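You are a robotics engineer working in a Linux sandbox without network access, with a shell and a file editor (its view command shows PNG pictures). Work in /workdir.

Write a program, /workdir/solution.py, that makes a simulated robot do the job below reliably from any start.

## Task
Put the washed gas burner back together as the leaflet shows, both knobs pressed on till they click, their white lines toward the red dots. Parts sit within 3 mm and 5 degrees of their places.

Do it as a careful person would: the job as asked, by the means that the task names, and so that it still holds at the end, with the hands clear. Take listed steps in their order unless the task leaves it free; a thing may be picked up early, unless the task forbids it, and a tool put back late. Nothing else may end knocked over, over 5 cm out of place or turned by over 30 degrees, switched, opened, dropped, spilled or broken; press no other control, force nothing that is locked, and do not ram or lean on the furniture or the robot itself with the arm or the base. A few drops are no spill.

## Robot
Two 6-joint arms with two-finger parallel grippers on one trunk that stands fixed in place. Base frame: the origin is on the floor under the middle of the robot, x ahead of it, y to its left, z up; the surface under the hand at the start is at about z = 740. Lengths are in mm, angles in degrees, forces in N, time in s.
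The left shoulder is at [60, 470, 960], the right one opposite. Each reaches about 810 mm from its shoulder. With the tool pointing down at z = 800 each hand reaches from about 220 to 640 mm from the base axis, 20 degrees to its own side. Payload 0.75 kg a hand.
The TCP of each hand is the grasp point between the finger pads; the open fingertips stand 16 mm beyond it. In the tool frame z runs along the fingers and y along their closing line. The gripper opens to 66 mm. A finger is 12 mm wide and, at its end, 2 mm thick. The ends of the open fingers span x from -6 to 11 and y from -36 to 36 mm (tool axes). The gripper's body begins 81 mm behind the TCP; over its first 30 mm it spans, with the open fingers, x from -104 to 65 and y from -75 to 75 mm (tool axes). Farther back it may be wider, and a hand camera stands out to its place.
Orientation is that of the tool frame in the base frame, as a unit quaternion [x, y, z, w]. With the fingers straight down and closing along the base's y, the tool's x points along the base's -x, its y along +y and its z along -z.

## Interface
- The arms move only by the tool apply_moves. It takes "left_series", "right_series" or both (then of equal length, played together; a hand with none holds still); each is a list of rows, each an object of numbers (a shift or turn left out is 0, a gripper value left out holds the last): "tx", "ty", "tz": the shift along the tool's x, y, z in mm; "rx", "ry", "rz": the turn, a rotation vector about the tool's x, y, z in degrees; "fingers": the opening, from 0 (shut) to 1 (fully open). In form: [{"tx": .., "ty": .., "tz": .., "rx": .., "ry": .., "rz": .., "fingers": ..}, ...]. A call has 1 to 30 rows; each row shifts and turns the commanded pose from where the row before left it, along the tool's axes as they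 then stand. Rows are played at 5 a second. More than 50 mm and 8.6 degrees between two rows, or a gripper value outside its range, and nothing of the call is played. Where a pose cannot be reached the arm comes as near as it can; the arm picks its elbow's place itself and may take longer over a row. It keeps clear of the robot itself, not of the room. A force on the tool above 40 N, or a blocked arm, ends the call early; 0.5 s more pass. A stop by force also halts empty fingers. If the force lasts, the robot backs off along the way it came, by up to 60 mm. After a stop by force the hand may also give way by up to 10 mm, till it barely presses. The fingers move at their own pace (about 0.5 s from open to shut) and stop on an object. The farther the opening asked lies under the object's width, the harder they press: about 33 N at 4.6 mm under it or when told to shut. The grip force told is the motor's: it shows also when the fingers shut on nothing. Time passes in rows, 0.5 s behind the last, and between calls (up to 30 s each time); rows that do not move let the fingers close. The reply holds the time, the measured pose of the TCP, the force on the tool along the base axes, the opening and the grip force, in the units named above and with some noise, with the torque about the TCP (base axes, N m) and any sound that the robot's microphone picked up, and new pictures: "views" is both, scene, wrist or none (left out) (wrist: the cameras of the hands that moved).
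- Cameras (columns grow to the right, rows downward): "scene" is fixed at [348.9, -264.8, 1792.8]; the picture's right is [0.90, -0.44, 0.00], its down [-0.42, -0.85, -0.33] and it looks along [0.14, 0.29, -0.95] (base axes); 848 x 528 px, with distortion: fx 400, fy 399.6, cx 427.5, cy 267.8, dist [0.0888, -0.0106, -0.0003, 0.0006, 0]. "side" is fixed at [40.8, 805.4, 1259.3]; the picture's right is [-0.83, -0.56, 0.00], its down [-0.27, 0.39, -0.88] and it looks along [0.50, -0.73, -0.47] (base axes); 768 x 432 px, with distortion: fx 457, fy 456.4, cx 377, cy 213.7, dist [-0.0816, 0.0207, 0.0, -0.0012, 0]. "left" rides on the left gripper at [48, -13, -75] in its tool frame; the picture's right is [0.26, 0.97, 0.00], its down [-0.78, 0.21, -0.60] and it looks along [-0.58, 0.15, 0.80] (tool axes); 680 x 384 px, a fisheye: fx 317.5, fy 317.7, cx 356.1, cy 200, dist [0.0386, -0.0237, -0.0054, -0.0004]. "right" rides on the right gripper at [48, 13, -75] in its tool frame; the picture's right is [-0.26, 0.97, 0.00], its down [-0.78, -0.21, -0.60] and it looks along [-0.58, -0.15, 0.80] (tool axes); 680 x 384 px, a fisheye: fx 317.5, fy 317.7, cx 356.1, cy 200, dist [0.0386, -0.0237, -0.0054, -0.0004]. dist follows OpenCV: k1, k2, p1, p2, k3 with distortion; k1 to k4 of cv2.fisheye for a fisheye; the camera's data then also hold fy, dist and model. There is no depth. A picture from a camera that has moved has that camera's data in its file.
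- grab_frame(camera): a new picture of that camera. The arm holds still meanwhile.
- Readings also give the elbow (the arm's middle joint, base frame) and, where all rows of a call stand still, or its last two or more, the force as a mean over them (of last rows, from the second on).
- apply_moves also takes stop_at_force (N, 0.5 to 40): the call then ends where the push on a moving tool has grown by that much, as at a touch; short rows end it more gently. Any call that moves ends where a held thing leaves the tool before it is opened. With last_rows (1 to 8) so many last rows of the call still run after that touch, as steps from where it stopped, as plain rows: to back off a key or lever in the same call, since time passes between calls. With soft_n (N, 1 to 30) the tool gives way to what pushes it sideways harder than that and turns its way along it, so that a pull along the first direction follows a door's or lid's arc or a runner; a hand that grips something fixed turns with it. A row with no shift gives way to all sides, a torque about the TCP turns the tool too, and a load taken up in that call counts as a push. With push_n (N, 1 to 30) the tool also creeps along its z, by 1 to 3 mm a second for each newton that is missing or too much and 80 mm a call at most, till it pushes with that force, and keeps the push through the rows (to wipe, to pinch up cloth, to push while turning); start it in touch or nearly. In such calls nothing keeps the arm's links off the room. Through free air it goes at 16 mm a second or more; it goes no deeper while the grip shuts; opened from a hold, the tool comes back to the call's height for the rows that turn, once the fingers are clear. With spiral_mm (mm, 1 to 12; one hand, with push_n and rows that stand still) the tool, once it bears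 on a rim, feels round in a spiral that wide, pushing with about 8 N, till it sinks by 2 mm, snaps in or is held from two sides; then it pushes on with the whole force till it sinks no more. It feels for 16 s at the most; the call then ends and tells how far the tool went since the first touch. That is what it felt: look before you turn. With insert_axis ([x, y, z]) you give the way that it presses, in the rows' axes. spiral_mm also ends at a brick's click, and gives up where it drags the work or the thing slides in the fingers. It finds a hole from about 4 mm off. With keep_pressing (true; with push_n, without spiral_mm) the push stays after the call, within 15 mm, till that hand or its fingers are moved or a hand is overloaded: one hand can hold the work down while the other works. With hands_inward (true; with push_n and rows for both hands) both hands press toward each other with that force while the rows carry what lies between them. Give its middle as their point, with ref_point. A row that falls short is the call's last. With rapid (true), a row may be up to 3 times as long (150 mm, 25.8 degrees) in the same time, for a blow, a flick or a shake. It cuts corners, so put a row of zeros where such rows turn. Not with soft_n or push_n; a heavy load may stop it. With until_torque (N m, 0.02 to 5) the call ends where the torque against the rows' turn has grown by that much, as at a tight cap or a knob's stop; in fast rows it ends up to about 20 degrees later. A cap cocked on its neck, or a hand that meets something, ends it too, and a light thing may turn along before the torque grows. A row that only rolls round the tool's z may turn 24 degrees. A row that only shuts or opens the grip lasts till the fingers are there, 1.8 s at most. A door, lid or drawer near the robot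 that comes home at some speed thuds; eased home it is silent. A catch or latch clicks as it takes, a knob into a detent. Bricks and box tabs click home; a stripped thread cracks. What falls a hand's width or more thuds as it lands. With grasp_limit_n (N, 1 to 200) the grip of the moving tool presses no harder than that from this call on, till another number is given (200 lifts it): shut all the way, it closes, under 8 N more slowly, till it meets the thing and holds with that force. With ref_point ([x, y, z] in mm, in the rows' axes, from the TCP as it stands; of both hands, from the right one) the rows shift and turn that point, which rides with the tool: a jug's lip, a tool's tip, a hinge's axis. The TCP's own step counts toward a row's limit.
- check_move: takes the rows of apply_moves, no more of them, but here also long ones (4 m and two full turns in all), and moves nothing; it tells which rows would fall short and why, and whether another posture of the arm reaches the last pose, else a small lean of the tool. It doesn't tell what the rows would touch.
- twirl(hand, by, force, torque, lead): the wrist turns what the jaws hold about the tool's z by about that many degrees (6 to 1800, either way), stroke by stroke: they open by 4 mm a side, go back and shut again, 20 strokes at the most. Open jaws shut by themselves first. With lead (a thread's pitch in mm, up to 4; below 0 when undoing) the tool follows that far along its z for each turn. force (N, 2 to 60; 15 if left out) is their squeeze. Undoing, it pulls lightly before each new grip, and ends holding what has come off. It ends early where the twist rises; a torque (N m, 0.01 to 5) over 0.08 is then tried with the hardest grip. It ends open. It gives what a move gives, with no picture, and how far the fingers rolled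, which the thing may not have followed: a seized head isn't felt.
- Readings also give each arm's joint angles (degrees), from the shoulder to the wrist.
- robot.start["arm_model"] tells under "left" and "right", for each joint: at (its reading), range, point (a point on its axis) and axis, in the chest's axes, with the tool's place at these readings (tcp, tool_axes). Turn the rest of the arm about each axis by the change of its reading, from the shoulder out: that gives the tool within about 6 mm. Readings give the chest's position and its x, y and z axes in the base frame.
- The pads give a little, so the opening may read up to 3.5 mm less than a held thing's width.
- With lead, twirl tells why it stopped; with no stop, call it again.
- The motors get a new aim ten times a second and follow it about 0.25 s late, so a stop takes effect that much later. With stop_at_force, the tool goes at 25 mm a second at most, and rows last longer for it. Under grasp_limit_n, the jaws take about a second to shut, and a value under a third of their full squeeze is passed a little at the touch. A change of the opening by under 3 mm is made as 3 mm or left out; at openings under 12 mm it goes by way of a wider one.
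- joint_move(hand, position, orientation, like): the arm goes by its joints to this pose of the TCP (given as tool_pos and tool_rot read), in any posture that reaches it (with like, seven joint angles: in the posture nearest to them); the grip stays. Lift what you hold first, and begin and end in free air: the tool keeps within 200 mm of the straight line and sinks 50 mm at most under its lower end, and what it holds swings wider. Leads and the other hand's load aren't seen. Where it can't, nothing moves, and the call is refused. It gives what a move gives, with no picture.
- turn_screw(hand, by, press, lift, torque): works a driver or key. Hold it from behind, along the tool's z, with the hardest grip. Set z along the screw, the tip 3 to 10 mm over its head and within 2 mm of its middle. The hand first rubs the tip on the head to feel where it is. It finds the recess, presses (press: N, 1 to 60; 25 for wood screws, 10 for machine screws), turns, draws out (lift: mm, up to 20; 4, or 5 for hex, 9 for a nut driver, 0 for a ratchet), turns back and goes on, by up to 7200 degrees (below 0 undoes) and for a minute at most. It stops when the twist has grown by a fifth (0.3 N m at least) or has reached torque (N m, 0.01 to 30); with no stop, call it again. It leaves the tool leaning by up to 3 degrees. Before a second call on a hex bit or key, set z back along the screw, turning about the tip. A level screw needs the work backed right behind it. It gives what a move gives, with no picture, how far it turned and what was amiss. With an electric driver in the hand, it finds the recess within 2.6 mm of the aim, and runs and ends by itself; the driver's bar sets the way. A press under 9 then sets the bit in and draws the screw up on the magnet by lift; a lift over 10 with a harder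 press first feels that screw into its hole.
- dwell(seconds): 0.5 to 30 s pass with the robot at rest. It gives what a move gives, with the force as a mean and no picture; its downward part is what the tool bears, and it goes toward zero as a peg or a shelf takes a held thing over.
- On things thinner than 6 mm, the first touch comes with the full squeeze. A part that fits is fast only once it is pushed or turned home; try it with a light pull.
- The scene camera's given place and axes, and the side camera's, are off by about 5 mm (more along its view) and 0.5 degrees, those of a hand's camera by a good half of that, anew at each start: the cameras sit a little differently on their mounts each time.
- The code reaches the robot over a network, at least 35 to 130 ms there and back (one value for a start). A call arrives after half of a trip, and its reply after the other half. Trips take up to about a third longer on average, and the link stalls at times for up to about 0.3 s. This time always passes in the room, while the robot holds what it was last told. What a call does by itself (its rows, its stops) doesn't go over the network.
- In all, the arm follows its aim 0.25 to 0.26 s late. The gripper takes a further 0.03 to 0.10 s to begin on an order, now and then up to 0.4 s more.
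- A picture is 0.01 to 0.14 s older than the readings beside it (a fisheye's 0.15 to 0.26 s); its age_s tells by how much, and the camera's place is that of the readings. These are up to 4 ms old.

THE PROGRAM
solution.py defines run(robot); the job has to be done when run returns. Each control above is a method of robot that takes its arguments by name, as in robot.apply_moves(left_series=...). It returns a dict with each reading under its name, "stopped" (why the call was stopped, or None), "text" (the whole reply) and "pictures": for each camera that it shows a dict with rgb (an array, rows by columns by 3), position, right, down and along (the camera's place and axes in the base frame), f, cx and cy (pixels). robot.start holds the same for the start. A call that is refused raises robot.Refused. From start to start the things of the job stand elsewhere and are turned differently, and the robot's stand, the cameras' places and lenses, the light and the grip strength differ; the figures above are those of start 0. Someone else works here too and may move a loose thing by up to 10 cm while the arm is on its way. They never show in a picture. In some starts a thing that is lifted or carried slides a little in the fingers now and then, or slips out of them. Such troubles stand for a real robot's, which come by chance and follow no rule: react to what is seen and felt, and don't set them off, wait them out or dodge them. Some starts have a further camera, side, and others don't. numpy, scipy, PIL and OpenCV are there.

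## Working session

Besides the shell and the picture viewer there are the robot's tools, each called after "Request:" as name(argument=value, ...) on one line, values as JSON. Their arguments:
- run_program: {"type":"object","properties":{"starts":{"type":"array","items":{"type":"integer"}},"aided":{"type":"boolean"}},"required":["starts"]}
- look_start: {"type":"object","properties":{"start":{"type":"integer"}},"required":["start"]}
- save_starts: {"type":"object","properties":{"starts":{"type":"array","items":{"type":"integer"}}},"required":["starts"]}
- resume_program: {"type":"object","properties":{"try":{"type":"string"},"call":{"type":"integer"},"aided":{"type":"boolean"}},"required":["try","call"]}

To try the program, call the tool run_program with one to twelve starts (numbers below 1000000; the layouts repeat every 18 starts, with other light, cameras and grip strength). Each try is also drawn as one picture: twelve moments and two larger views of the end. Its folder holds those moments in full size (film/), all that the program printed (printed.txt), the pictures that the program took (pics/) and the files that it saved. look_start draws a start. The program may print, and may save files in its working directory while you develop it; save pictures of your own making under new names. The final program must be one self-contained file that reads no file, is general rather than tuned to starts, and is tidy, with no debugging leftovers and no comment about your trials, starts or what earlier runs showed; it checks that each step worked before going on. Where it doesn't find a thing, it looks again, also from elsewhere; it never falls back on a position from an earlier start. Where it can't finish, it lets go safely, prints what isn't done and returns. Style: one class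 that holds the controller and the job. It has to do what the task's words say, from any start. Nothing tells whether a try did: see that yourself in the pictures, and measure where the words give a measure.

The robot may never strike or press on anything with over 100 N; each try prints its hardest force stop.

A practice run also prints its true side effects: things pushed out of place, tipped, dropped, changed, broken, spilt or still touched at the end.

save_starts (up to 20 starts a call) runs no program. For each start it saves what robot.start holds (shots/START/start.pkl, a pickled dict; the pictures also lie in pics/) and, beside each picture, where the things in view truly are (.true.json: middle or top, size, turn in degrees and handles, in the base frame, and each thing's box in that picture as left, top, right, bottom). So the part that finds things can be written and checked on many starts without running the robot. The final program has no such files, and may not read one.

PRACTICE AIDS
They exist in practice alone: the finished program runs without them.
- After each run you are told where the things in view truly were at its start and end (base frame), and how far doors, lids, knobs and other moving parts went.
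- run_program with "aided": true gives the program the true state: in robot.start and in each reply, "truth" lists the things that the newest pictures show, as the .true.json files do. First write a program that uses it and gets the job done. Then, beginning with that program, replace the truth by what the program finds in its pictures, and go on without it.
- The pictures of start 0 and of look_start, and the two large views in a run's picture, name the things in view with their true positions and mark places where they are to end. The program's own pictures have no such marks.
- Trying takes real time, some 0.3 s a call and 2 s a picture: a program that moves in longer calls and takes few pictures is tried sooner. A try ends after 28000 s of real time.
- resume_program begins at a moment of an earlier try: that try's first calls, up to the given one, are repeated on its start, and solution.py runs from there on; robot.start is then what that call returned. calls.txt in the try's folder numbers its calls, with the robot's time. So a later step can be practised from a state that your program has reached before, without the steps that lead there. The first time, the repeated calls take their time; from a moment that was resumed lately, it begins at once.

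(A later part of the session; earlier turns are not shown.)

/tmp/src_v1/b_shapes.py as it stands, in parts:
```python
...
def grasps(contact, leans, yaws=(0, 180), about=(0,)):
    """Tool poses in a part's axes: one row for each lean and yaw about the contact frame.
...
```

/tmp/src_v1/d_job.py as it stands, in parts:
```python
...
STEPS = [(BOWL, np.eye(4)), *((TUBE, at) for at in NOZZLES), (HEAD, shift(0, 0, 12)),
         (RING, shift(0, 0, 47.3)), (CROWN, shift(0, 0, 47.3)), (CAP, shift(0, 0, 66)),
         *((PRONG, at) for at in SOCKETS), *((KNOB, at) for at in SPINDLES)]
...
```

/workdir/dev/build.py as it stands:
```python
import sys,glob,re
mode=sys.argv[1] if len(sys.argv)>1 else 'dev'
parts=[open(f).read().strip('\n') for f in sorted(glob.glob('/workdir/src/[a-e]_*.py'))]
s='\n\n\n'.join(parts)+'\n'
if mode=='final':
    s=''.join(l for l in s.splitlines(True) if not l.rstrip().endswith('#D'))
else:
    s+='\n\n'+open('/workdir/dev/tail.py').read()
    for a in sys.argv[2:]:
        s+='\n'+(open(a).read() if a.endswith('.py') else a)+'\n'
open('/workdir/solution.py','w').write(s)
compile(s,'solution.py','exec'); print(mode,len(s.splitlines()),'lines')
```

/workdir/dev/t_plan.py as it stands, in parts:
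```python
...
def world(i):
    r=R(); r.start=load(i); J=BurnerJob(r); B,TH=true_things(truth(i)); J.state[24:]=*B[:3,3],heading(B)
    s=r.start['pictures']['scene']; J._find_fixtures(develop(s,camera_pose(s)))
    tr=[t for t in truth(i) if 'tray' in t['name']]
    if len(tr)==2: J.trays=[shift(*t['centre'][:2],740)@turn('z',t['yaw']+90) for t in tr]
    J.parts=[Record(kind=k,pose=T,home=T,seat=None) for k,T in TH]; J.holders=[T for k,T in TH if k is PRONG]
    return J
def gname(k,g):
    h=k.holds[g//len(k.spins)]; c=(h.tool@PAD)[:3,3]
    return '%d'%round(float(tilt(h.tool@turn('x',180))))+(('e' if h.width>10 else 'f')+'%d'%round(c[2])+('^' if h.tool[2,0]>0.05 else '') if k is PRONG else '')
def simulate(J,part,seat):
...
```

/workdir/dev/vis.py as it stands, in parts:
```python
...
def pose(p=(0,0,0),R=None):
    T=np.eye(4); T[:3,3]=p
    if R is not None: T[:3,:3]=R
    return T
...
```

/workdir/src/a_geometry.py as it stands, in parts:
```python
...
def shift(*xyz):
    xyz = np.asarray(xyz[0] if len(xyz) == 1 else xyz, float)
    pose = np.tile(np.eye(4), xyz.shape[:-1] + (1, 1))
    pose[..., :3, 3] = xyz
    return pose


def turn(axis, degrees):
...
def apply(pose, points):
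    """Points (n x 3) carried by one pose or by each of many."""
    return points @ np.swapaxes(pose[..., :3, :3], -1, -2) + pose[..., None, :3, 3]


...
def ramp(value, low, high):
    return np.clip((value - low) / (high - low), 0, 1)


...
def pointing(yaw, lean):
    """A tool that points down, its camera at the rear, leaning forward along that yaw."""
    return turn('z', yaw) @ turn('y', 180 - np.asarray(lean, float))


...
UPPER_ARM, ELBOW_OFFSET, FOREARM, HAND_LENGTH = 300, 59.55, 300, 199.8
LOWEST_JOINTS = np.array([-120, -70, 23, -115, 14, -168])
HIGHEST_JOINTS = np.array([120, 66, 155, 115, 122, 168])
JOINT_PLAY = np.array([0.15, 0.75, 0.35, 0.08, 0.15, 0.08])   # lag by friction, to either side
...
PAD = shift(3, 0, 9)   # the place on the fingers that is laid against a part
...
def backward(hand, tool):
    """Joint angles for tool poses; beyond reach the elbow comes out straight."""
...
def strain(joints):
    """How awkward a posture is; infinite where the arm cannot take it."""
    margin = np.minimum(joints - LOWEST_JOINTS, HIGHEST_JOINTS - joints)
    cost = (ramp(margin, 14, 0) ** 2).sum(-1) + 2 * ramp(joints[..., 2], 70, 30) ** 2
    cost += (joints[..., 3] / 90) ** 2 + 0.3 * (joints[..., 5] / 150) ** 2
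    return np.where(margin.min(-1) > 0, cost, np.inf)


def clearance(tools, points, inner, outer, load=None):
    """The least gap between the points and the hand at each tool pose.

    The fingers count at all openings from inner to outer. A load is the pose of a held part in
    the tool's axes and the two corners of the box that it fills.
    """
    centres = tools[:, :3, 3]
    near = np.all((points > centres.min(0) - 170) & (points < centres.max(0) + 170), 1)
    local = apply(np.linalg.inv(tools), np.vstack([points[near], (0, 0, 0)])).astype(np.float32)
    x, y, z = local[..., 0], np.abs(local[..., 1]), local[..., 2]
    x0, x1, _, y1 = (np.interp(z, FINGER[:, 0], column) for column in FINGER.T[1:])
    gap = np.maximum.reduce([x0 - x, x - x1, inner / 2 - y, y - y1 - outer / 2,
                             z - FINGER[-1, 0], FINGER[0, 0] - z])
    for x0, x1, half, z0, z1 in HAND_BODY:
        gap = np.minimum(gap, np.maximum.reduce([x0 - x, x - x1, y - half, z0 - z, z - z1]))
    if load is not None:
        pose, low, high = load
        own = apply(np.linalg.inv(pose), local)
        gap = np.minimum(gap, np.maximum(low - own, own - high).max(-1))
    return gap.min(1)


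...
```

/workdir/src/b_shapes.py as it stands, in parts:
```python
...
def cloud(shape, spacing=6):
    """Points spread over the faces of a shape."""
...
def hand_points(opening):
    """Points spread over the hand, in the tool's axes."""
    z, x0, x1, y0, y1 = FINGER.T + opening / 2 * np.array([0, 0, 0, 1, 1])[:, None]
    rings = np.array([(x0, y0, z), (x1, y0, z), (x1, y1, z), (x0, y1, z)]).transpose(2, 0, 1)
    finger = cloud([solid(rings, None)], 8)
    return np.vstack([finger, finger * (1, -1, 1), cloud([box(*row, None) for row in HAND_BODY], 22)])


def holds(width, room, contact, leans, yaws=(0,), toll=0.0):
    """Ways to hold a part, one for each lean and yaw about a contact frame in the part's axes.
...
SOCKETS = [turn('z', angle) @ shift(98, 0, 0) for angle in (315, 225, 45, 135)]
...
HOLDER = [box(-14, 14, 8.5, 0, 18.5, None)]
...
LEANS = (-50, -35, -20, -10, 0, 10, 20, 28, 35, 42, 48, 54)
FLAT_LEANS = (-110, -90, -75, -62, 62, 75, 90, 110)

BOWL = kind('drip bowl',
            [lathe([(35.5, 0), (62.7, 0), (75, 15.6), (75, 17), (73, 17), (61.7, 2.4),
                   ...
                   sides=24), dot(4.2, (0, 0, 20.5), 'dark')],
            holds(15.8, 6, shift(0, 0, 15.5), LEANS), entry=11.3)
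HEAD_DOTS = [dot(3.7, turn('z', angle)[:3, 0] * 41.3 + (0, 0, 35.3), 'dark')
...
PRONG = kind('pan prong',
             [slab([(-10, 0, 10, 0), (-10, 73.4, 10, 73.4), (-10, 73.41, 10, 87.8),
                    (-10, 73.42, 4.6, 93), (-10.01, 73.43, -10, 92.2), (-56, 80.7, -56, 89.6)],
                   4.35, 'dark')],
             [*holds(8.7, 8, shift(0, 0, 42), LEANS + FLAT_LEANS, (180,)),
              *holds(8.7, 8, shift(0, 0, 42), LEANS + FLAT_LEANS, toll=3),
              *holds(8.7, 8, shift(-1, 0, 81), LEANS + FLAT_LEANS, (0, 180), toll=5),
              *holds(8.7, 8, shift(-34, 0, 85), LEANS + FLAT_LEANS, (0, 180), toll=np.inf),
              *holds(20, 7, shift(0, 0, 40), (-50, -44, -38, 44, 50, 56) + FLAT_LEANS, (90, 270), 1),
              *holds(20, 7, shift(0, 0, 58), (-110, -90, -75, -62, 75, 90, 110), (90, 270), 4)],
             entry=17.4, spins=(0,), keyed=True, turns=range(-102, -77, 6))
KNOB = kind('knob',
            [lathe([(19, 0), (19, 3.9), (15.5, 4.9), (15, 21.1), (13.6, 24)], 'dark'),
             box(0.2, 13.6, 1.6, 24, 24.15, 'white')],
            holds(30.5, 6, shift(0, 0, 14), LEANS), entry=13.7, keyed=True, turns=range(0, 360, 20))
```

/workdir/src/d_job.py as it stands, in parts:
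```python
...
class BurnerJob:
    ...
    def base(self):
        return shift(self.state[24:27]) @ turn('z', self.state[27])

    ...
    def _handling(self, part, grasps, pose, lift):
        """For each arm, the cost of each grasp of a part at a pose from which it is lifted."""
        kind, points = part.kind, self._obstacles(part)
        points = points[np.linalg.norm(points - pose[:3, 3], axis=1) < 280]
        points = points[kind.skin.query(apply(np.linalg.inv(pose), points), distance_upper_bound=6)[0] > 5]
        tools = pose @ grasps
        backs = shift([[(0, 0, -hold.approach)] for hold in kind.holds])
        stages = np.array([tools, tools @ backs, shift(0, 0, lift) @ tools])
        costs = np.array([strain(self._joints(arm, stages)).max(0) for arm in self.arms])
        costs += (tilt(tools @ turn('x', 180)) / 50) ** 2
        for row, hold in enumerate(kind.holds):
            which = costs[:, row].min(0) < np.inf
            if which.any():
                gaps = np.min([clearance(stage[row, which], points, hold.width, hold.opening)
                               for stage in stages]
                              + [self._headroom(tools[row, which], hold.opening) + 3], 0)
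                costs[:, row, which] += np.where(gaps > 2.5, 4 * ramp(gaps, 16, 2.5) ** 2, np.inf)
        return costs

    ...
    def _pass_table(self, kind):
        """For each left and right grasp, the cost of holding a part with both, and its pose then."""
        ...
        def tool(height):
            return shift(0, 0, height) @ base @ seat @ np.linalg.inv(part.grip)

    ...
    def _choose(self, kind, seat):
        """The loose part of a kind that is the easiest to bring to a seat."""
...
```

```bash
cd /workdir && python - <<'E'
import re
p='src/b_shapes.py'; s=open(p).read()
a=s.index("             [*holds(8.7, 8, shift(0, 0, 42), LEANS + FLAT_LEANS, (180,)),"); b=s.index("             entry=17.4")
s=s[:a]+'''             [*holds(8.7, 8, shift(0, 0, 42), LEANS + FLAT_LEANS, (180,)),
              *holds(8.7, 8, shift(0, 0, 42), LEANS + FLAT_LEANS, toll=3),
              *holds(8.7, 8, shift(0, 0, 62), LEANS + FLAT_LEANS, (180,), toll=3),
              *holds(8.7, 8, shift(-1, 0, 81), LEANS + FLAT_LEANS, (0, 180), toll=7),
              *holds(8.7, 8, shift(-38, 0, 85), LEANS + FLAT_LEANS, (0, 180), toll=np.inf),
              *holds(8.7, 8, shift(0, 0, 10), UPWARD_LEANS, (0, 180), toll=np.inf),
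              *holds(20, 7, shift(0, 0, 40), EDGE_LEANS + FLAT_LEANS, (90, 270), toll=1),
              *holds(20, 7, shift(0, 0, 33), EDGE_LEANS + FLAT_LEANS, (90, 270), toll=2),
              *holds(20, 7, shift(0, 0, 58), FLAT_LEANS, (90, 270), toll=4)],
'''+s[b:]
s=s.replace("FLAT_LEANS = (-110, -90, -75, -62, 62, 75, 90, 110)","FLAT_LEANS = (-110, -90, -75, -62, 62, 75, 90, 110)\nEDGE_LEANS = (-56, -50, -44, -38, 44, 50, 56)\nUPWARD_LEANS = (-150, -120, 120, 150, 180)")
s=s.replace("holds(15.8, 6, shift(0, 0, 15.5), LEANS), entry=11.3)","holds(15.8, 6, shift(0, 0, 15.5), LEANS) + holds(15.8, 4, shift(0, 0, 19), LEANS, toll=3),\n            entry=11.3)")
open(p,'w').write(s)
p='src/a_geometry.py'; s=open(p).read()
s=s.replace("23, -115, 14, -168","23, -150, 14, -168").replace("155, 115, 122, 168","155, 150, 122, 168")
open(p,'w').write(s)
p='src/d_job.py'; s=open(p).read()
s=s.replace("costs[:, row, which] += np.where(gaps > 2.5, 4 * ramp(gaps, 16, 2.5) ** 2, np.inf)","costs[:, row, which] += np.where(\n                    gaps > 0.5, 4 * ramp(gaps, 16, 2.5) ** 2 + 20 * ramp(gaps, 2.5, 0.5), np.inf)")
open(p,'w').write(s)
E
cd dev; (python t_plan.py 0 1 2 3 4 5 6 7 8 > /tmp/a.txt &  python t_plan.py 9 10 11 12 13 14 15 16 17 > /tmp/b.txt; wait); cat /tmp/a.txt /tmp/b.txt | sed 's/ bo.* tu\([^ ]*\) he.*ca[^ ]* / \1 /'
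```

```text
0 7s (5.2)L20 pr(6.1)R50e40 pr(1.3)R28f42 pr(14.3)R35f81^>L75e40^ pr(16.0)R42f81>L90e33^>R90f85>L20f42 kn(2.2)L10 kn(3.0)L10
1 5s (7.5)L10 pr(4.8)R44e40 pr(0.9)R20f42 pr(12.9)R10f81>L75e40^ pr(11.3)R28f81>L75e40^ kn(1.9)L0 kn(2.1)L0
2 3s (8.4)L42 pr(5.2)R38e40^ pr(0.5)R10f42 pr(28.3)R62e58>L110e33>R28f85>L56e40 prFAIL kn(4.3)L35 kn(5.7)L10
3 4s (3.7)L28 pr(5.4)R38e40^ pr(0.4)R10f42 prFAIL pr(6.6)R48f85>L35f42 kn(4.2)L10 kn(4.0)L10
4 5s (2.9)L10 pr(5.9)R50e40 pr(1.3)R28f42 pr(18.7)R50f42^>L35f81 pr(13.2)R35f81^>L75e40^ kn(1.9)L0 kn(1.9)L0
5 4s (3.7)L28 pr(5.0)R38e40^ pr(0.4)R10f42 prFAIL pr(13.6)R20f81^>L90e33^>R90f85>L20f42 kn(2.6)L20 kn(2.0)L0
6 5s (5.4)L28 pr(5.9)R38e40^ pr(0.1)R0f42 pr(11.9)R35f81 pr(13.1)R0f81>L90e33^>R90f85^>L20f42 kn(3.2)L20 kn(2.1)L0
7 5s (2.7)L10 pr(5.8)R50e40 pr(1.2)R20f42 pr(17.4)R50f42^>L35f81 pr(11.2)R35f81^>L75e40^ kn(1.9)L0 kn(1.9)L0
8 5s (4.0)L35 pr(6.0)R44e40 pr(0.6)R10f42 pr(13.7)R20f85^>L62e40^ pr(11.3)R10f81>L75e40^ kn(2.1)L0 kn(1.9)L0
9 6s (7.3)L28 pr(3.5)R20f42^ pr(0.1)R0f42 pr(8.9)R35f81 pr(3.4)R10f42^ kn(3.9)L28 kn(2.1)L0
10 8s (4.5)L35 pr(6.4)R38e40^ pr(0.1)R0f42 pr(11.3)R35f81 pr(12.0)R20f85^>L35f42^ kn(2.7)L20 kn(1.9)L0
11 3s (4.0)L28 pr(7.8)R56e40 pr(1.5)R35f42 pr(15.4)R35f81^>L75e40^ pr(19.6)R62e58>L110e33>R90f85>L20f42 kn(3.3)L20 kn(2.6)L0
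12 5s (3.1)L20 pr(5.0)R44e40 pr(1.0)R20f42 pr(13.2)R10f81^>L75e40^ pr(11.4)R35f81>L75e40^ kn(1.9)L0 kn(2.4)L10
13 4s (5.0)L20 pr(5.9)R38e40^ pr(0.1)R0f42 pr(12.3)R35f81 pr(13.1)R20f85^>L35f42^ kn(3.5)L28 kn(2.1)L0
14 7s (5.4)L10 pr(4.8)R44e40 pr(1.1)R20f42 pr(14.2)R20f81>L90e33^>R90f85^>L20f42 pr(11.1)R35f81>L75e40^ kn(1.9)L0 kn(2.0)L0
15 6s (2.9)L10 pr(5.4)R44e40 pr(0.4)R10f42 pr(18.9)R10f85^>L90e33^>R110f85^>L0f42 pr(10.4)R10f81>L75e40^ kn(2.1)L10 kn(2.0)L10
16 6s (5.1)L10 pr(5.4)R38e40^ pr(0.4)R10f42 pr(8.4)R42f85>L42f42 pr(10.2)R10f81>L75e40^ kn(2.0)L10 kn(2.8)L0
17 5s (4.3)L35 pr(5.7)R38e40^ pr(0.1)R0f42 pr(19.0)R0f85>L90e33^>R42f81 pr(10.3)R10f85^>L62f42 kn(3.3)L28 kn(2.1)L0
```

```bash
cd /workdir/dev && python - <<'E'
from t_plan import *
J=world(3)
for k,seat in STEPS[:9]: print(simulate(J,J._choose(k,seat),seat),end=' ')
print()
def nm(g):
    h=PRONG.holds[g]; z=h.tool[:3,2]; return gname(PRONG,g)+'[%s]'%('+x' if z[0]>.05 else '-x' if z[0]<-.05 else '+y' if z[1]>.05 else '-y' if z[1]<-.05 else 'z')
P=J._pass_table(PRONG)[0]
for p in J.parts:
    if p.kind is PRONG and p.seat is None:
        c=J._handling(p,PRONG.grasps,p.pose,35)[1,:,0]
        print('pick',p.pose[:2,3],[(nm(g),round(c[g],1),int(np.isfinite(P[:,g]).sum())) for g in np.flatnonzero(c<np.inf)])
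for s in SOCKETS[2:]:
    c=J._handling(p,PRONG.grasps,J.base@s,31)[...,0]
    for a in (0,1): print('put',a,[(nm(g),round(c[a,g],1),int(np.isfinite(P[g] if a==0 else P[:,g]).sum())) for g in np.flatnonzero(c[a]<np.inf) if PRONG.holds[g].toll<99])
E
```

```text
(5.0)L28 (4.0)L28 (3.7)L28 (1.8)L35 (4.3)R28 (3.7)R35 (5.4)R28 (5.4)R38e40^ (0.4)R10f42 
pick [ 562.8  -252.97] [('10f42^[+x]', np.float64(1.1), 0), ('0f42[z]', np.float64(0.3), 2), ('10f42[-x]', np.float64(0.3), 5), ('20f42[-x]', np.float64(0.6), 7), ('28f42[-x]', np.float64(1.4), 10), ('35f42[-x]', np.float64(4.8), 12), ('20f42^[-x]', np.float64(0.6), 14), ('10f42^[-x]', np.float64(0.4), 9), ('0f42[z]', np.float64(0.4), 4), ('10f42[+x]', np.float64(1.1), 0), ('10f62^[+x]', np.float64(0.9), 18), ('0f62[z]', np.float64(0.3), 18), ('10f62[-x]', np.float64(0.2), 24), ('20f62[-x]', np.float64(0.3), 24), ('28f62[-x]', np.float64(0.6), 26), ('35f62[-x]', np.float64(0.8), 27), ('42f62[-x]', np.float64(1.6), 29), ('48f62[-x]', np.float64(4.9), 33), ('50f81^[-x]', np.float64(2.4), 57), ('35f81^[-x]', np.float64(0.8), 50), ('20f81^[-x]', np.float64(0.4), 49), ('10f81^[-x]', np.float64(0.3), 46), ('0f81[z]', np.float64(0.4), 44), ('10f81[+x]', np.float64(0.9), 44), ('20f81[+x]', np.float64(2.8), 43), ('20f81^[+x]', np.float64(3.2), 41), ('10f81^[+x]', np.float64(0.8), 40), ('0f81[z]', np.float64(0.3), 41), ('10f81[-x]', np.float64(0.2), 46), ('20f81[-x]', np.float64(0.3), 48), ('28f81[-x]', np.float64(0.5), 47), ('35f81[-x]', np.float64(0.8), 50), ('42f81[-x]', np.float64(1.2), 52), ('48f81[-x]', np.float64(1.5), 57), ('54f81[-x]', np.float64(2.4), 58), ('62f81[-x]', np.float64(12.6), 57), ('50f85^[-x]', np.float64(1.5), 33), ('35f85^[-x]', np.float64(0.8), 35), ('20f85^[-x]', np.float64(0.4), 41), ('10f85^[-x]', np.float64(0.4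), 44), ('0f85[z]', np.float64(0.8), 47), ('10f85[+x]', np.float64(2.3), 54), ('62f85^[-x]', np.float64(22.1), 31), ('10f85^[+x]', np.float64(4.6), 59), ('0f85[z]', np.float64(0.8), 55), ('10f85[-x]', np.float64(0.4), 51), ('20f85[-x]', np.float64(0.3), 46), ('28f85[-x]', np.float64(0.5), 41), ('35f85[-x]', np.float64(0.8), 40), ('42f85[-x]', np.float64(1.1), 39), ('48f85[-x]', np.float64(1.5), 36), ('54f85[-x]', np.float64(1.9), 35), ('62f85[-x]', np.float64(3.7), 33)]
pick [ 497.8  -348.97] [('35f42^[+x]', np.float64(1.8), 0), ('20f42^[+x]', np.float64(0.5), 0), ('10f42^[+x]', np.float64(0.2), 0), ('0f42[z]', np.float64(0.1), 2), ('10f42[-x]', np.float64(0.3), 5), ('20f42[-x]', np.float64(0.6), 7), ('28f42[-x]', np.float64(1.0), 10), ('35f42[-x]', np.float64(1.0), 12), ('42f42[-x]', np.float64(1.3), 14), ('48f42[-x]', np.float64(1.7), 15), ('54f42[-x]', np.float64(2.2), 28), ('62f42[-x]', np.float64(2.7), 33), ('75f42[-x]', np.float64(4.7), 40), ('50f42^[-x]', np.float64(1.6), 37), ('35f42^[-x]', np.float64(0.9), 17), ('20f42^[-x]', np.float64(0.6), 14), ('10f42^[-x]', np.float64(0.3), 9), ('0f42[z]', np.float64(0.2), 4), ('10f42[+x]', np.float64(0.4), 0), ('20f42[+x]', np.float64(0.7), 0), ('28f42[+x]', np.float64(1.0), 0), ('35f42[+x]', np.float64(0.9), 0), ('42f42[+x]', np.float64(3.1), 0), ('35f62^[+x]', np.float64(0.6), 16), ('20f62^[+x]', np.float64(0.2), 16), ('10f62^[+x]', np.float64(0.1), 18), ('0f62[z]', np.float64(0.1), 18), ('10f62[-x]', np.float64(0.2), 24), ('20f62[-x]', np.float64(0.4), 24), ('28f62[-x]', np.float64(0.6), 26), ('35f62[-x]', np.float64(0.9), 27), ('42f62[-x]', np.float64(1.2), 29), ('48f62[-x]', np.float64(1.6), 33), ('54f62[-x]', np.float64(1.9), 32), ('62f62[-x]', np.float64(2.4), 35), ('75f62[-x]', np.float64(3.4), 31), ('50f81^[-x]',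 np.float64(1.5), 57), ('35f81^[-x]', np.float64(0.8), 50), ('20f81^[-x]', np.float64(0.3), 49), ('10f81^[-x]', np.float64(0.2), 46), ('0f81[z]', np.float64(0.2), 44), ('10f81[+x]', np.float64(0.2), 44), ('20f81[+x]', np.float64(0.4), 43), ('28f81[+x]', np.float64(0.6), 42), ('35f81[+x]', np.float64(0.8), 38), ('42f81[+x]', np.float64(1.1), 40), ('48f81[+x]', np.float64(1.4), 43), ('54f81[+x]', np.float64(1.9), 42), ('75f81^[-x]', np.float64(4.3), 57), ('62f81^[-x]', np.float64(2.1), 59), ('62f81[+x]', np.float64(6.8), 40), ('50f81^[+x]', np.float64(1.6), 40), ('35f81^[+x]', np.float64(0.6), 37), ('20f81^[+x]', np.float64(0.2), 41), ('10f81^[+x]', np.float64(0.1), 40), ('0f81[z]', np.float64(0.1), 41), ('10f81[-x]', np.float64(0.1), 46), ('20f81[-x]', np.float64(0.4), 48), ('28f81[-x]', np.float64(0.6), 47), ('35f81[-x]', np.float64(0.9), 50), ('42f81[-x]', np.float64(1.2), 52), ('48f81[-x]', np.float64(1.5), 57), ('54f81[-x]', np.float64(1.9), 58), ('62f81[-x]', np.float64(2.3), 57), ('75f81[-x]', np.float64(3.2), 56), ('90f81[-x]', np.float64(5.0), 52), ('50f85^[-x]', np.float64(1.5), 33), ('35f85^[-x]', np.float64(0.8), 35), ('20f85^[-x]', np.float64(0.3), 41), ('10f85^[-x]', np.float64(0.2), 44), ('0f85[z]', np.float64(0.2), 47), ('10f85[+x]', np.float64(0.2), 54), ('20f85[+x]', np.float64(0.4), 59), ('28f85[+x]', np.float64(0.6), 81), ('35f85[+x]', np.float64(0.8), 87), ('42f85[+x]', np.float64(1.2), 90), ('48f85[+x]', np.float64(1.6), 93), ('54f85[+x]', np.float64(2.4), 96), ('75f85^[-x]', np.float64(5.9), 24), ('62f85^[-x]', np.float64(2.2), 31), ('62f85[+x]', np.float64(6.7), 98), ('50f85^[+x]', np.float64(2.0), 97), ('35f85^[+x]', np.float64(0.7), 86), ('20f85^[+x]', np.float64(0.2), 75), ('10f85^[+x]', np.float64(0.1), 59), ('0f85[z]', np.float64(0.1), 55), ('10f85[-x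]', np.float64(0.1), 51), ('20f85[-x]', np.float64(0.3), 46), ('28f85[-x]', np.float64(0.6), 41), ('35f85[-x]', np.float64(0.9), 40), ('42f85[-x]', np.float64(1.2), 39), ('48f85[-x]', np.float64(1.6), 36), ('54f85[-x]', np.float64(1.9), 35), ('62f85[-x]', np.float64(2.4), 33), ('75f85[-x]', np.float64(3.3), 23), ('90f85[-x]', np.float64(4.5), 4), ('44e40[+y]', np.float64(3.3), 0), ('50e40[+y]', np.float64(4.0), 0), ('56e40[+y]', np.float64(5.5), 10), ('56e40^[+y]', np.float64(6.6), 16), ('50e40^[+y]', np.float64(3.5), 0), ('44e40^[+y]', np.float64(3.0), 0), ('38e40^[+y]', np.float64(2.8), 0), ('44e33[+y]', np.float64(4.3), 0), ('50e33[+y]', np.float64(5.2), 0), ('56e33[+y]', np.float64(6.8), 14), ('50e33^[+y]', np.float64(4.6), 14), ('44e33^[+y]', np.float64(4.0), 0), ('38e33^[+y]', np.float64(3.7), 0), ('62e58^[+y]', np.float64(5.4), 3)]Traceback (most recent call last):
  File "<stdin>", line 13, in <module>
  File "<string>", line 1104, in _handling
ValueError: operands could not be broadcast together with remapped shapes [original->remapped]: (226,1,4,4)->(226,1,newaxis,newaxis) (12,1,4,4)->(12,1,newaxis,newaxis)  and requested shape (4,4)
```

```bash
cd /workdir && sed -i 's/np.vstack(\[points\[near\], (0, 0, 0)\])/np.vstack([points[near], (0, 0, -1e4)])/' src/a_geometry.py && cd dev && python - <<'E'
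from t_plan import *
J=world(3)
def nm(g):
    h=PRONG.holds[g]; z=h.tool[:3,2]; return gname(PRONG,g)+'[%s]'%('+x' if z[0]>.05 else '-x' if z[0]<-.05 else '+y' if z[1]>.05 else '-y' if z[1]<-.05 else 'z')
N=[nm(g) for g in range(len(PRONG.holds))]
P=J._pass_table(PRONG)[0]
G=PRONG.grasps[:,0]
for a in ('44e40^[+y]','50e40[+y]'):
    i=N.index(a); h=PRONG.holds[i]
    print(a,[(N[g],round(float(P[g,i]),1)) for g in np.flatnonzero(P[:,i]<np.inf)])
    for b in ('90f85[+x]','90f85^[+x]','180f10[z]'):
        j=N.index(b); k=PRONG.holds[j]
        print('  ',b,clearance(G[[j]],apply(G[i],hand_points(h.width+6)),k.width,k.opening),clearance(G[[i]],apply(G[j],hand_points(k.width+6)),h.width,h.opening))
E
```

```text
44e40^[+y] [('150f10^[-x]', 5.6), ('120f10^[-x]', 5.4), ('120f10[+x]', 5.2), ('150f10[+x]', 5.4), ('180f10[z]', 5.6), ('150f10^[+x]', 5.8), ('120f10^[+x]', 5.6), ('120f10[-x]', 5.2), ('150f10[-x]', 5.2), ('180f10[z]', 5.6)]
   90f85[+x] [1.59] [4.15]
   90f85^[+x] [1.59] [3.67]
   180f10[z] [16.06] [15.7]
50e40[+y] [('150f10^[-x]', 5.9), ('120f10^[-x]', 5.8), ('120f10[+x]', 5.4), ('150f10[+x]', 5.5), ('180f10[z]', 5.8), ('150f10^[+x]', 6.0), ('120f10^[+x]', 5.8), ('120f10[-x]', 5.5), ('150f10[-x]', 5.5), ('180f10[z]', 5.9)]
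   90f85[+x] [2.06] [3.39]
   90f85^[+x] [2.06] [2.89]
   180f10[z] [14.27] [14.62]
```

```bash
cd /workdir/dev; (python t_plan.py 0 1 2 3 4 5 6 7 8 > /tmp/a.txt &  python t_plan.py 9 10 11 12 13 14 15 16 17 > /tmp/b.txt; wait); cat /tmp/a.txt /tmp/b.txt | sed 's/ bo.* tu\([^ ]*\) he.*ca[^ ]* / \1 /'
```

```text
0 7s (5.2)L20 pr(6.1)R50e40 pr(1.3)R28f42 pr(14.3)R35f81^>L75e40^ pr(15.0)R38e40^>L150f10>R90f85>L20f42 kn(2.2)L10 kn(3.0)L10
1 5s (7.5)L10 pr(4.8)R44e40 pr(0.9)R20f42 pr(12.9)R10f81>L75e40^ pr(11.3)R28f81>L75e40^ kn(1.9)L0 kn(2.1)L0
2 3s (8.4)L42 pr(5.2)R38e40^ pr(0.5)R10f42 pr(23.3)R38e40^>L120f10>R42f85>L56e40 prFAIL kn(4.3)L35 kn(5.7)L10
3 5s (3.7)L28 pr(5.4)R38e40^ pr(0.4)R10f42 pr(16.9)R10f81^>L90f85>R150f10>L44e40 pr(12.1)R10f62>L120f10>R38e40^ kn(4.2)L10 kn(4.0)L10
4 5s (2.9)L10 pr(5.9)R50e40 pr(1.3)R28f42 pr(17.3)R28f62>L75f85^>R150f10^>L10f42^ pr(13.2)R35f81^>L75e40^ kn(1.9)L0 kn(1.9)L0
5 4s (3.7)L28 pr(5.0)R38e40^ pr(0.4)R10f42 pr(17.4)R10f81^>L90f85>R150f10>L44e40 pr(13.2)R28f62>L120f10>R44e40 kn(2.6)L20 kn(2.0)L0
6 5s (5.4)L28 pr(5.9)R38e40^ pr(0.1)R0f42 pr(11.9)R35f81 pr(12.1)R10f62>L120f10>R38e40^ kn(3.2)L20 kn(2.1)L0
7 6s (2.7)L10 pr(5.8)R50e40 pr(1.2)R20f42 pr(16.2)R20f62>L90f85^>R150f10^>L10f42^ pr(11.2)R35f81^>L75e40^ kn(1.9)L0 kn(1.9)L0
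8 4s (4.0)L35 pr(6.0)R44e40 pr(0.6)R10f42 pr(13.7)R20f85^>L62e40^ pr(11.3)R10f81>L75e40^ kn(2.1)L0 kn(1.9)L0
9 5s (7.3)L28 pr(3.5)R20f42^ pr(0.1)R0f42 pr(8.9)R35f81 pr(3.4)R10f42^ kn(3.9)L28 kn(2.1)L0
10 7s (4.5)L35 pr(6.4)R38e40^ pr(0.1)R0f42 pr(11.3)R35f81 pr(12.0)R20f85^>L35f42^ kn(2.7)L20 kn(1.9)L0
11 3s (4.0)L28 pr(7.8)R56e40 pr(1.5)R35f42 pr(15.4)R35f81^>L75e40^ pr(15.2)R38e40^>L150f10>R90f85>L20f42 kn(3.3)L20 kn(2.6)L0
12 6s (3.1)L20 pr(5.0)R44e40 pr(1.0)R20f42 pr(13.2)R10f81^>L75e40^ pr(11.4)R35f81>L75e40^ kn(1.9)L0 kn(2.4)L10
13 5s (5.0)L20 pr(5.9)R38e40^ pr(0.1)R0f42 pr(12.3)R35f81 pr(12.3)R20f81^>L120f10>R38e40^ kn(3.5)L28 kn(2.1)L0
14 7s (5.4)L10 pr(4.8)R44e40 pr(1.1)R20f42 pr(14.2)R20f81^>L110e33>R90f85>L20f42 pr(11.1)R35f81>L75e40^ kn(1.9)L0 kn(2.0)L0
15 6s (2.9)L10 pr(5.4)R44e40 pr(0.4)R10f42 pr(16.9)R0f85>L90f62>R150f10^>L10f42^ pr(10.4)R10f81>L75e40^ kn(2.1)L10 kn(2.0)L10
16 6s (5.1)L10 pr(5.4)R38e40^ pr(0.4)R10f42 pr(8.3)R42f85>L42f42 pr(10.2)R10f81>L75e40^ kn(2.0)L10 kn(2.8)L0
17 5s (4.3)L35 pr(5.7)R38e40^ pr(0.1)R0f42 pr(16.9)R10f81^>L90f85>R150f10>L44e40 pr(10.3)R10f85^>L62f42 kn(3.3)L28 kn(2.1)L0
```

```bash
cd /workdir/dev && cat > /tmp/dbg.py <<'E'
from t_plan import *
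J=world(2)
for k,seat in STEPS[:10]:
    p=J._choose(k,seat); print(p.pose[:2,3],simulate(J,p,seat),end=' ')
print()
def nm(g):
    h=PRONG.holds[g]; z=h.tool[:3,2]; return gname(PRONG,g)+'[%s]'%('+x' if z[0]>.05 else '-x' if z[0]<-.05 else '+y' if z[1]>.05 else '-y' if z[1]<-.05 else 'z')
P=J._pass_table(PRONG)[0]
for p in J.parts:
    if p.kind is PRONG and p.seat is None:
        c=J._handling(p,PRONG.grasps,p.pose,35)[1,:,0]
        print('pick',p.pose[:2,3],[(nm(g),round(float(c[g]),1),int(np.isfinite(P[:,g]).sum())) for g in np.flatnonzero(c<np.inf)][:20])
        c=J._handling(p,PRONG.grasps,J.base@SOCKETS[3],31)[...,0]
        for a in (0,1): print('put',a,[(nm(g),round(float(c[a,g]),1),int(np.isfinite(P[g] if a==0 else P[:,g]).sum())) for g in np.flatnonzero(c[a]<np.inf) if PRONG.holds[g].toll<99][:20])
E
python - < /tmp/dbg.py
```

```text
[621. 218.] (7.0)L28 [595. 342.] (8.2)L48 [634. 365.] (8.4)L42 [440. 163.] (4.5)L48 [ 439. -278.] (4.2)R28 [ 542. -426.] (3.7)R35 [ 554. -301.] (4.3)R28 [ 605. -293.] (5.2)R38e40^ [ 605. -393.] (0.5)R10f42 [ 665. -293.] (23.3)R38e40^>L120f10>R42f85>L56e40 
pick [ 665. -393.] []
put 0 [('20f42[-x]', 0.7, 17), ('28f42[-x]', 0.4, 20), ('35f42[-x]', 0.5, 22), ('42f42[-x]', 1.2, 24), ('20f62[-x]', 0.8, 34), ('28f62[-x]', 0.4, 36), ('35f62[-x]', 0.5, 37), ('42f62[-x]', 1.0, 39), ('20f81[-x]', 1.1, 58), ('28f81[-x]', 0.5, 57), ('35f81[-x]', 0.5, 60), ('42f81[-x]', 0.8, 62)]
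put 1 [('44e40^[-y]', 2.4, 10), ('38e40^[-y]', 2.3, 10), ('44e40[-y]', 1.9, 10), ('44e33^[-y]', 4.2, 10), ('38e33^[-y]', 4.1, 10), ('44e33[-y]', 3.6, 10)]
```

```bash
cd /workdir/dev && python - <<'E'
from t_plan import *
for pos in ((665,-393),(665,-293),(700,-440)):
  print(pos)
  T=shift(*pos,744)@turn('z',-90)
  for z in (30,40,58):
    for lean in (26,32,38,44,50,56,62,75):
        tool=T@shift(0,0,z)@pointing(90,lean)@np.linalg.inv(PAD)
        pts=apply(T,cloud(PRONG.shape,2)); pts=pts[pts[:,2]>744+73.5]
        if z!=40 and lean not in (32,38,62,75): continue
        print(z,lean,backward('right',tool),backward('right',tool@shift(0,0,-32))[3:5],backward('right',shift(0,0,35)@tool)[3:5],clearance(tool[None],pts,20,34),clearance(tool[None],apply(T,cloud(HOLDER,2)),20,34))
E
```

```text
(665, -393)
30 32 [  8.81  46.08  79.03 -11.68  23.63  18.21] [-11.86  24.12] [-10.06  27.67] [-1.77] [2.21]
30 38 [  9.14  44.74  84.76 -23.81  14.01  30.4 ] [-24.76  14.07] [-18.6   17.85] [3.04] [2.11]
30 62 [  10.34   46.77   98.79 -160.64   28.55  167.74] [-160.95   31.26] [-157.97   24.99] [20.57] [2.91]
30 75 [  10.79   52.1   100.5  -165.97   48.21  173.37] [-165.76   52.5 ] [-165.19   45.02] [28.18] [3.99]
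40 26 [ 8.48 47.18 72.22 -6.47 35.02 12.94] [-6.48 36.06] [-5.87 39.21] [-7.89] [9.61]
40 32 [  8.81  44.93  79.04 -11.18  24.74  17.66] [-11.31  25.35] [-9.67 28.9 ] [-4.09] [9.54]
40 38 [  9.14  43.51  84.85 -22.11  15.05  28.64] [-22.81  15.23] [-17.44  19.03] [-0.44] [9.18]
40 44 [  9.46  42.86  89.76 -60.18   7.56  66.8 ] [-64.38   7.63] [-39.61  10.32] [3.23] [9.18]
40 50 [   9.77   42.95   93.8  -130.07    9.78  136.8 ] [-132.96   10.82] [-106.11    7.78] [6.77] [9.56]
40 56 [  10.07   43.75   96.98 -152.46   18.27  159.33] [-153.35   20.09] [-145.36   14.77] [10.15] [9.7]
40 62 [  10.34   45.23   99.3  -159.98   27.58  167.  ] [-160.28   30.15] [-156.98   23.91] [13.34] [10.4]
40 75 [  10.79   50.45  101.27 -165.77   47.35  173.08] [-165.56   51.53] [-164.91   44.  ] [19.4] [13.47]
58 32 [  8.81  42.95  78.9  -10.36  26.83  16.75] [-10.42  27.65] [-9.02 31.19] [-8.1] [22.78]
58 38 [  9.14  41.38  84.86 -19.49  17.04  25.92] [-19.88  17.42] [-15.64  21.26] [-6.56] [22.19]
58 62 [  10.34   42.52  100.04 -158.6    25.74  165.45] [-158.89   28.06] [-154.84   21.89] [0.32] [25.79]
58 75 [  10.79   47.5   102.51 -165.37   45.7   172.49] [-165.16   49.66] [-164.35   42.08] [3.59] [30.85]
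(665, -293)
30 32 [ 19.61  50.42  70.14 -20.47  30.56  34.63] [-20.95  30.85] [-18.41  34.27] [-1.77] [2.21]
30 38 [ 20.29  48.8   76.27 -34.29  22.27  48.49] [-35.63  22.34] [-29.63  25.58] [3.04] [2.11]
30 62 [  22.75   50.     90.81 -134.4    28.55  149.25] [-135.55   31.13] [-129.34   26.2 ] [20.57] [2.91]
30 75 [  23.65   54.9    92.54 -147.42   46.03  162.54] [-147.29   50.  ] [-145.74   43.5 ] [28.18] [3.99]
40 26 [ 18.93  51.95  62.67 -12.45  41.28  26.55] [-12.58  42.  ] [-11.54  45.29] [-7.89] [9.61]
40 32 [ 19.61  49.33  70.16 -19.85  31.57  33.91] [-20.26  31.97] [-17.87  35.41] [-4.09] [9.54]
40 38 [ 20.29  47.63  76.37 -32.87  23.16  46.96] [-34.    23.33] [-28.45  26.62] [-0.44] [9.18]
40 44 [ 20.96  46.76  81.52 -56.76  17.28  70.94] [-59.45  17.52] [-47.38  19.74] [3.23] [9.18]
40 50 [ 21.6   46.65  85.7  -90.97  16.38 105.29] [-94.44  17.27] [-77.87  16.77] [6.77] [9.56]
40 56 [  22.21   47.26   88.96 -118.1    20.81  132.59] [-120.35   22.53] [-108.51   19.29] [10.15] [9.7]
40 62 [  22.75   48.54   91.32 -133.12   27.89  147.79] [-134.26   30.36] [-127.57   25.52] [13.34] [10.4]
40 75 [  23.65   53.31   93.32 -146.99   45.35  161.93] [-146.87   49.23] [-145.16   42.71] [19.4] [13.47]
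58 32 [ 19.61  47.45  70.01 -18.8   33.49  32.66] [-19.09  34.09] [-16.96  37.56] [-8.1] [22.78]
58 38 [ 20.29  45.61  76.38 -30.5   24.87  44.36] [-31.32  25.21] [-26.49  28.6 ] [-6.56] [22.19]
58 62 [  22.75   45.96   92.07 -130.48   26.68  144.83] [-131.6    28.95] [-123.97   24.31] [0.32] [25.79]
58 75 [  23.65   50.5    94.57 -146.12   44.04  160.7 ] [-146.     47.75] [-143.97   41.21] [3.59] [30.85]
(700, -440)
30 32 [ 3.23 51.43 68.09 -3.58 28.57  5.88] [-3.72 28.38] [-3.19 32.46] [-1.77] [2.21]
30 38 [ 3.34 49.52 74.78 -6.72 17.86  9.03] [-7.23 17.23] [-5.57 21.71] [3.04] [2.11]
30 62 [   3.76   50.05   90.7  -171.46   22.93  173.89] [-171.93   26.03] [-170.     19.45] [20.57] [2.91]
30 75 [   3.91   54.79   92.83 -174.43   42.72  176.92] [-174.47   47.32] [-174.08   39.71] [28.18] [3.99]
40 26 [ 3.12 53.36 59.85 -2.09 40.84  4.38] [-2.13 41.16] [-1.93 44.91] [-7.89] [9.61]
40 32 [ 3.23 50.35 68.11 -3.46 29.63  5.75] [-3.58 29.58] [-3.09 33.65] [-4.09] [9.54]
40 38 [ 3.34 48.36 74.88 -6.36 18.92  8.65] [-6.78 18.42] [-5.29 22.89] [-0.44] [9.18]
40 44 [  3.45  47.26  80.47 -16.14   8.66  18.45] [-19.06   7.71] [-11.15  12.5 ] [3.23] [9.18]
40 50 [   3.56   46.97   85.02 -125.3     3.34  127.63] [-140.99    4.57] [-54.38   3.36] [6.77] [9.56]
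40 56 [   3.66   47.42   88.59 -165.65   12.34  168.02] [-167.12   14.59] [-159.53    8.71] [10.15] [9.7]
40 62 [   3.76   48.58   91.21 -171.11   21.98  173.51] [-171.6    24.94] [-169.43   18.38] [13.34] [10.4]
40 75 [   3.91   53.2    93.61 -174.34   41.92  176.8 ] [-174.39   46.4 ] [-173.96   38.75] [19.4] [13.47]
58 32 [ 3.23 48.49 67.95 -3.26 31.64  5.52] [-3.35 31.81] [-2.92 35.89] [-8.1] [22.78]
58 38 [ 3.34 46.35 74.89 -5.77 20.9   8.03] [-6.08 20.63] [-4.85 25.09] [-6.56] [22.19]
58 62 [   3.76   46.01   91.97 -170.35   20.19  172.7 ] [-170.89   22.9 ] [-168.15   16.36] [0.32] [25.79]
58 75 [   3.91   50.39   94.85 -174.16   40.35  176.56] [-174.21   44.62] [-173.71   36.91] [3.59] [30.85]
```

```bash
cd /workdir && python - <<'E'
p='src/b_shapes.py'; s=open(p).read()
s=s.replace("*holds(20, 7, shift(0, 0, 33), EDGE_LEANS + FLAT_LEANS, (90, 270), toll=2),","*holds(20, 7, shift(0, 0, 33), (38, *EDGE_LEANS, *FLAT_LEANS), (90, 270), toll=2),")
open(p,'w').write(s)
p='src/a_geometry.py'; s=open(p).read()
s=s.replace("23, -150, 14, -168","23, -150, 8, -168")
s=s.replace("    cost += (joints[..., 3] / 90) ** 2 + 0.3 * (joints[..., 5] / 150) ** 2","    cost += (joints[..., 3] / 90) ** 2 + 2 * ramp(joints[..., 4], 28, 8) ** 2\n    cost += 0.3 * (joints[..., 5] / 150) ** 2")
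open(p,'w').write(s)
E
cd dev; python t_plan.py 2 11 9 0; cd ..; python dev/build.py dev
```

```text
2 7s bo(7.0)L28 tu(8.2)L48 tu(8.4)L42 he(4.5)L48 ri(4.2)R28 cr(3.7)R35 ca(4.3)R28 pr(5.3)R38e40^ pr(0.5)R10f42 pr(23.0)R38e40^>L120f10>R42f85>L56e40^ pr(15.4)R38e40^>L120f10>R44e40 kn(4.3)L35 kn(5.7)L10
11 3s bo(5.0)L28 tu(4.4)L35 tu(4.0)L28 he(2.5)L35 ri(9.3)R54 cr(7.7)R54 ca(7.9)R54 pr(7.8)R56e40 pr(1.5)R35f42 pr(15.4)R35f81^>L75e40^ pr(15.2)R38e40^>L150f10>R90f85>L20f42 kn(3.3)L20 kn(2.6)L0
9 6s bo(4.9)L28 tu(4.4)L35 tu(7.3)L28 he(2.1)L35 ri(3.4)R10 cr(2.8)R10 ca(3.2)R10 pr(3.5)R20f42^ pr(0.1)R0f42 pr(8.9)R35f81 pr(3.4)R10f42^ kn(3.9)L28 kn(2.1)L0
0 4s bo(4.9)L28 tu(3.7)L28 tu(5.2)L20 he(1.9)L35 ri(9.2)R48 cr(5.8)R48 ca(6.4)R48 pr(6.1)R50e40 pr(1.3)R28f42 pr(14.3)R35f81^>L75e40^ pr(15.0)R38e40^>L150f10>R90f85>L20f42 kn(2.2)L10 kn(3.0)L10
dev 1428 lines
```

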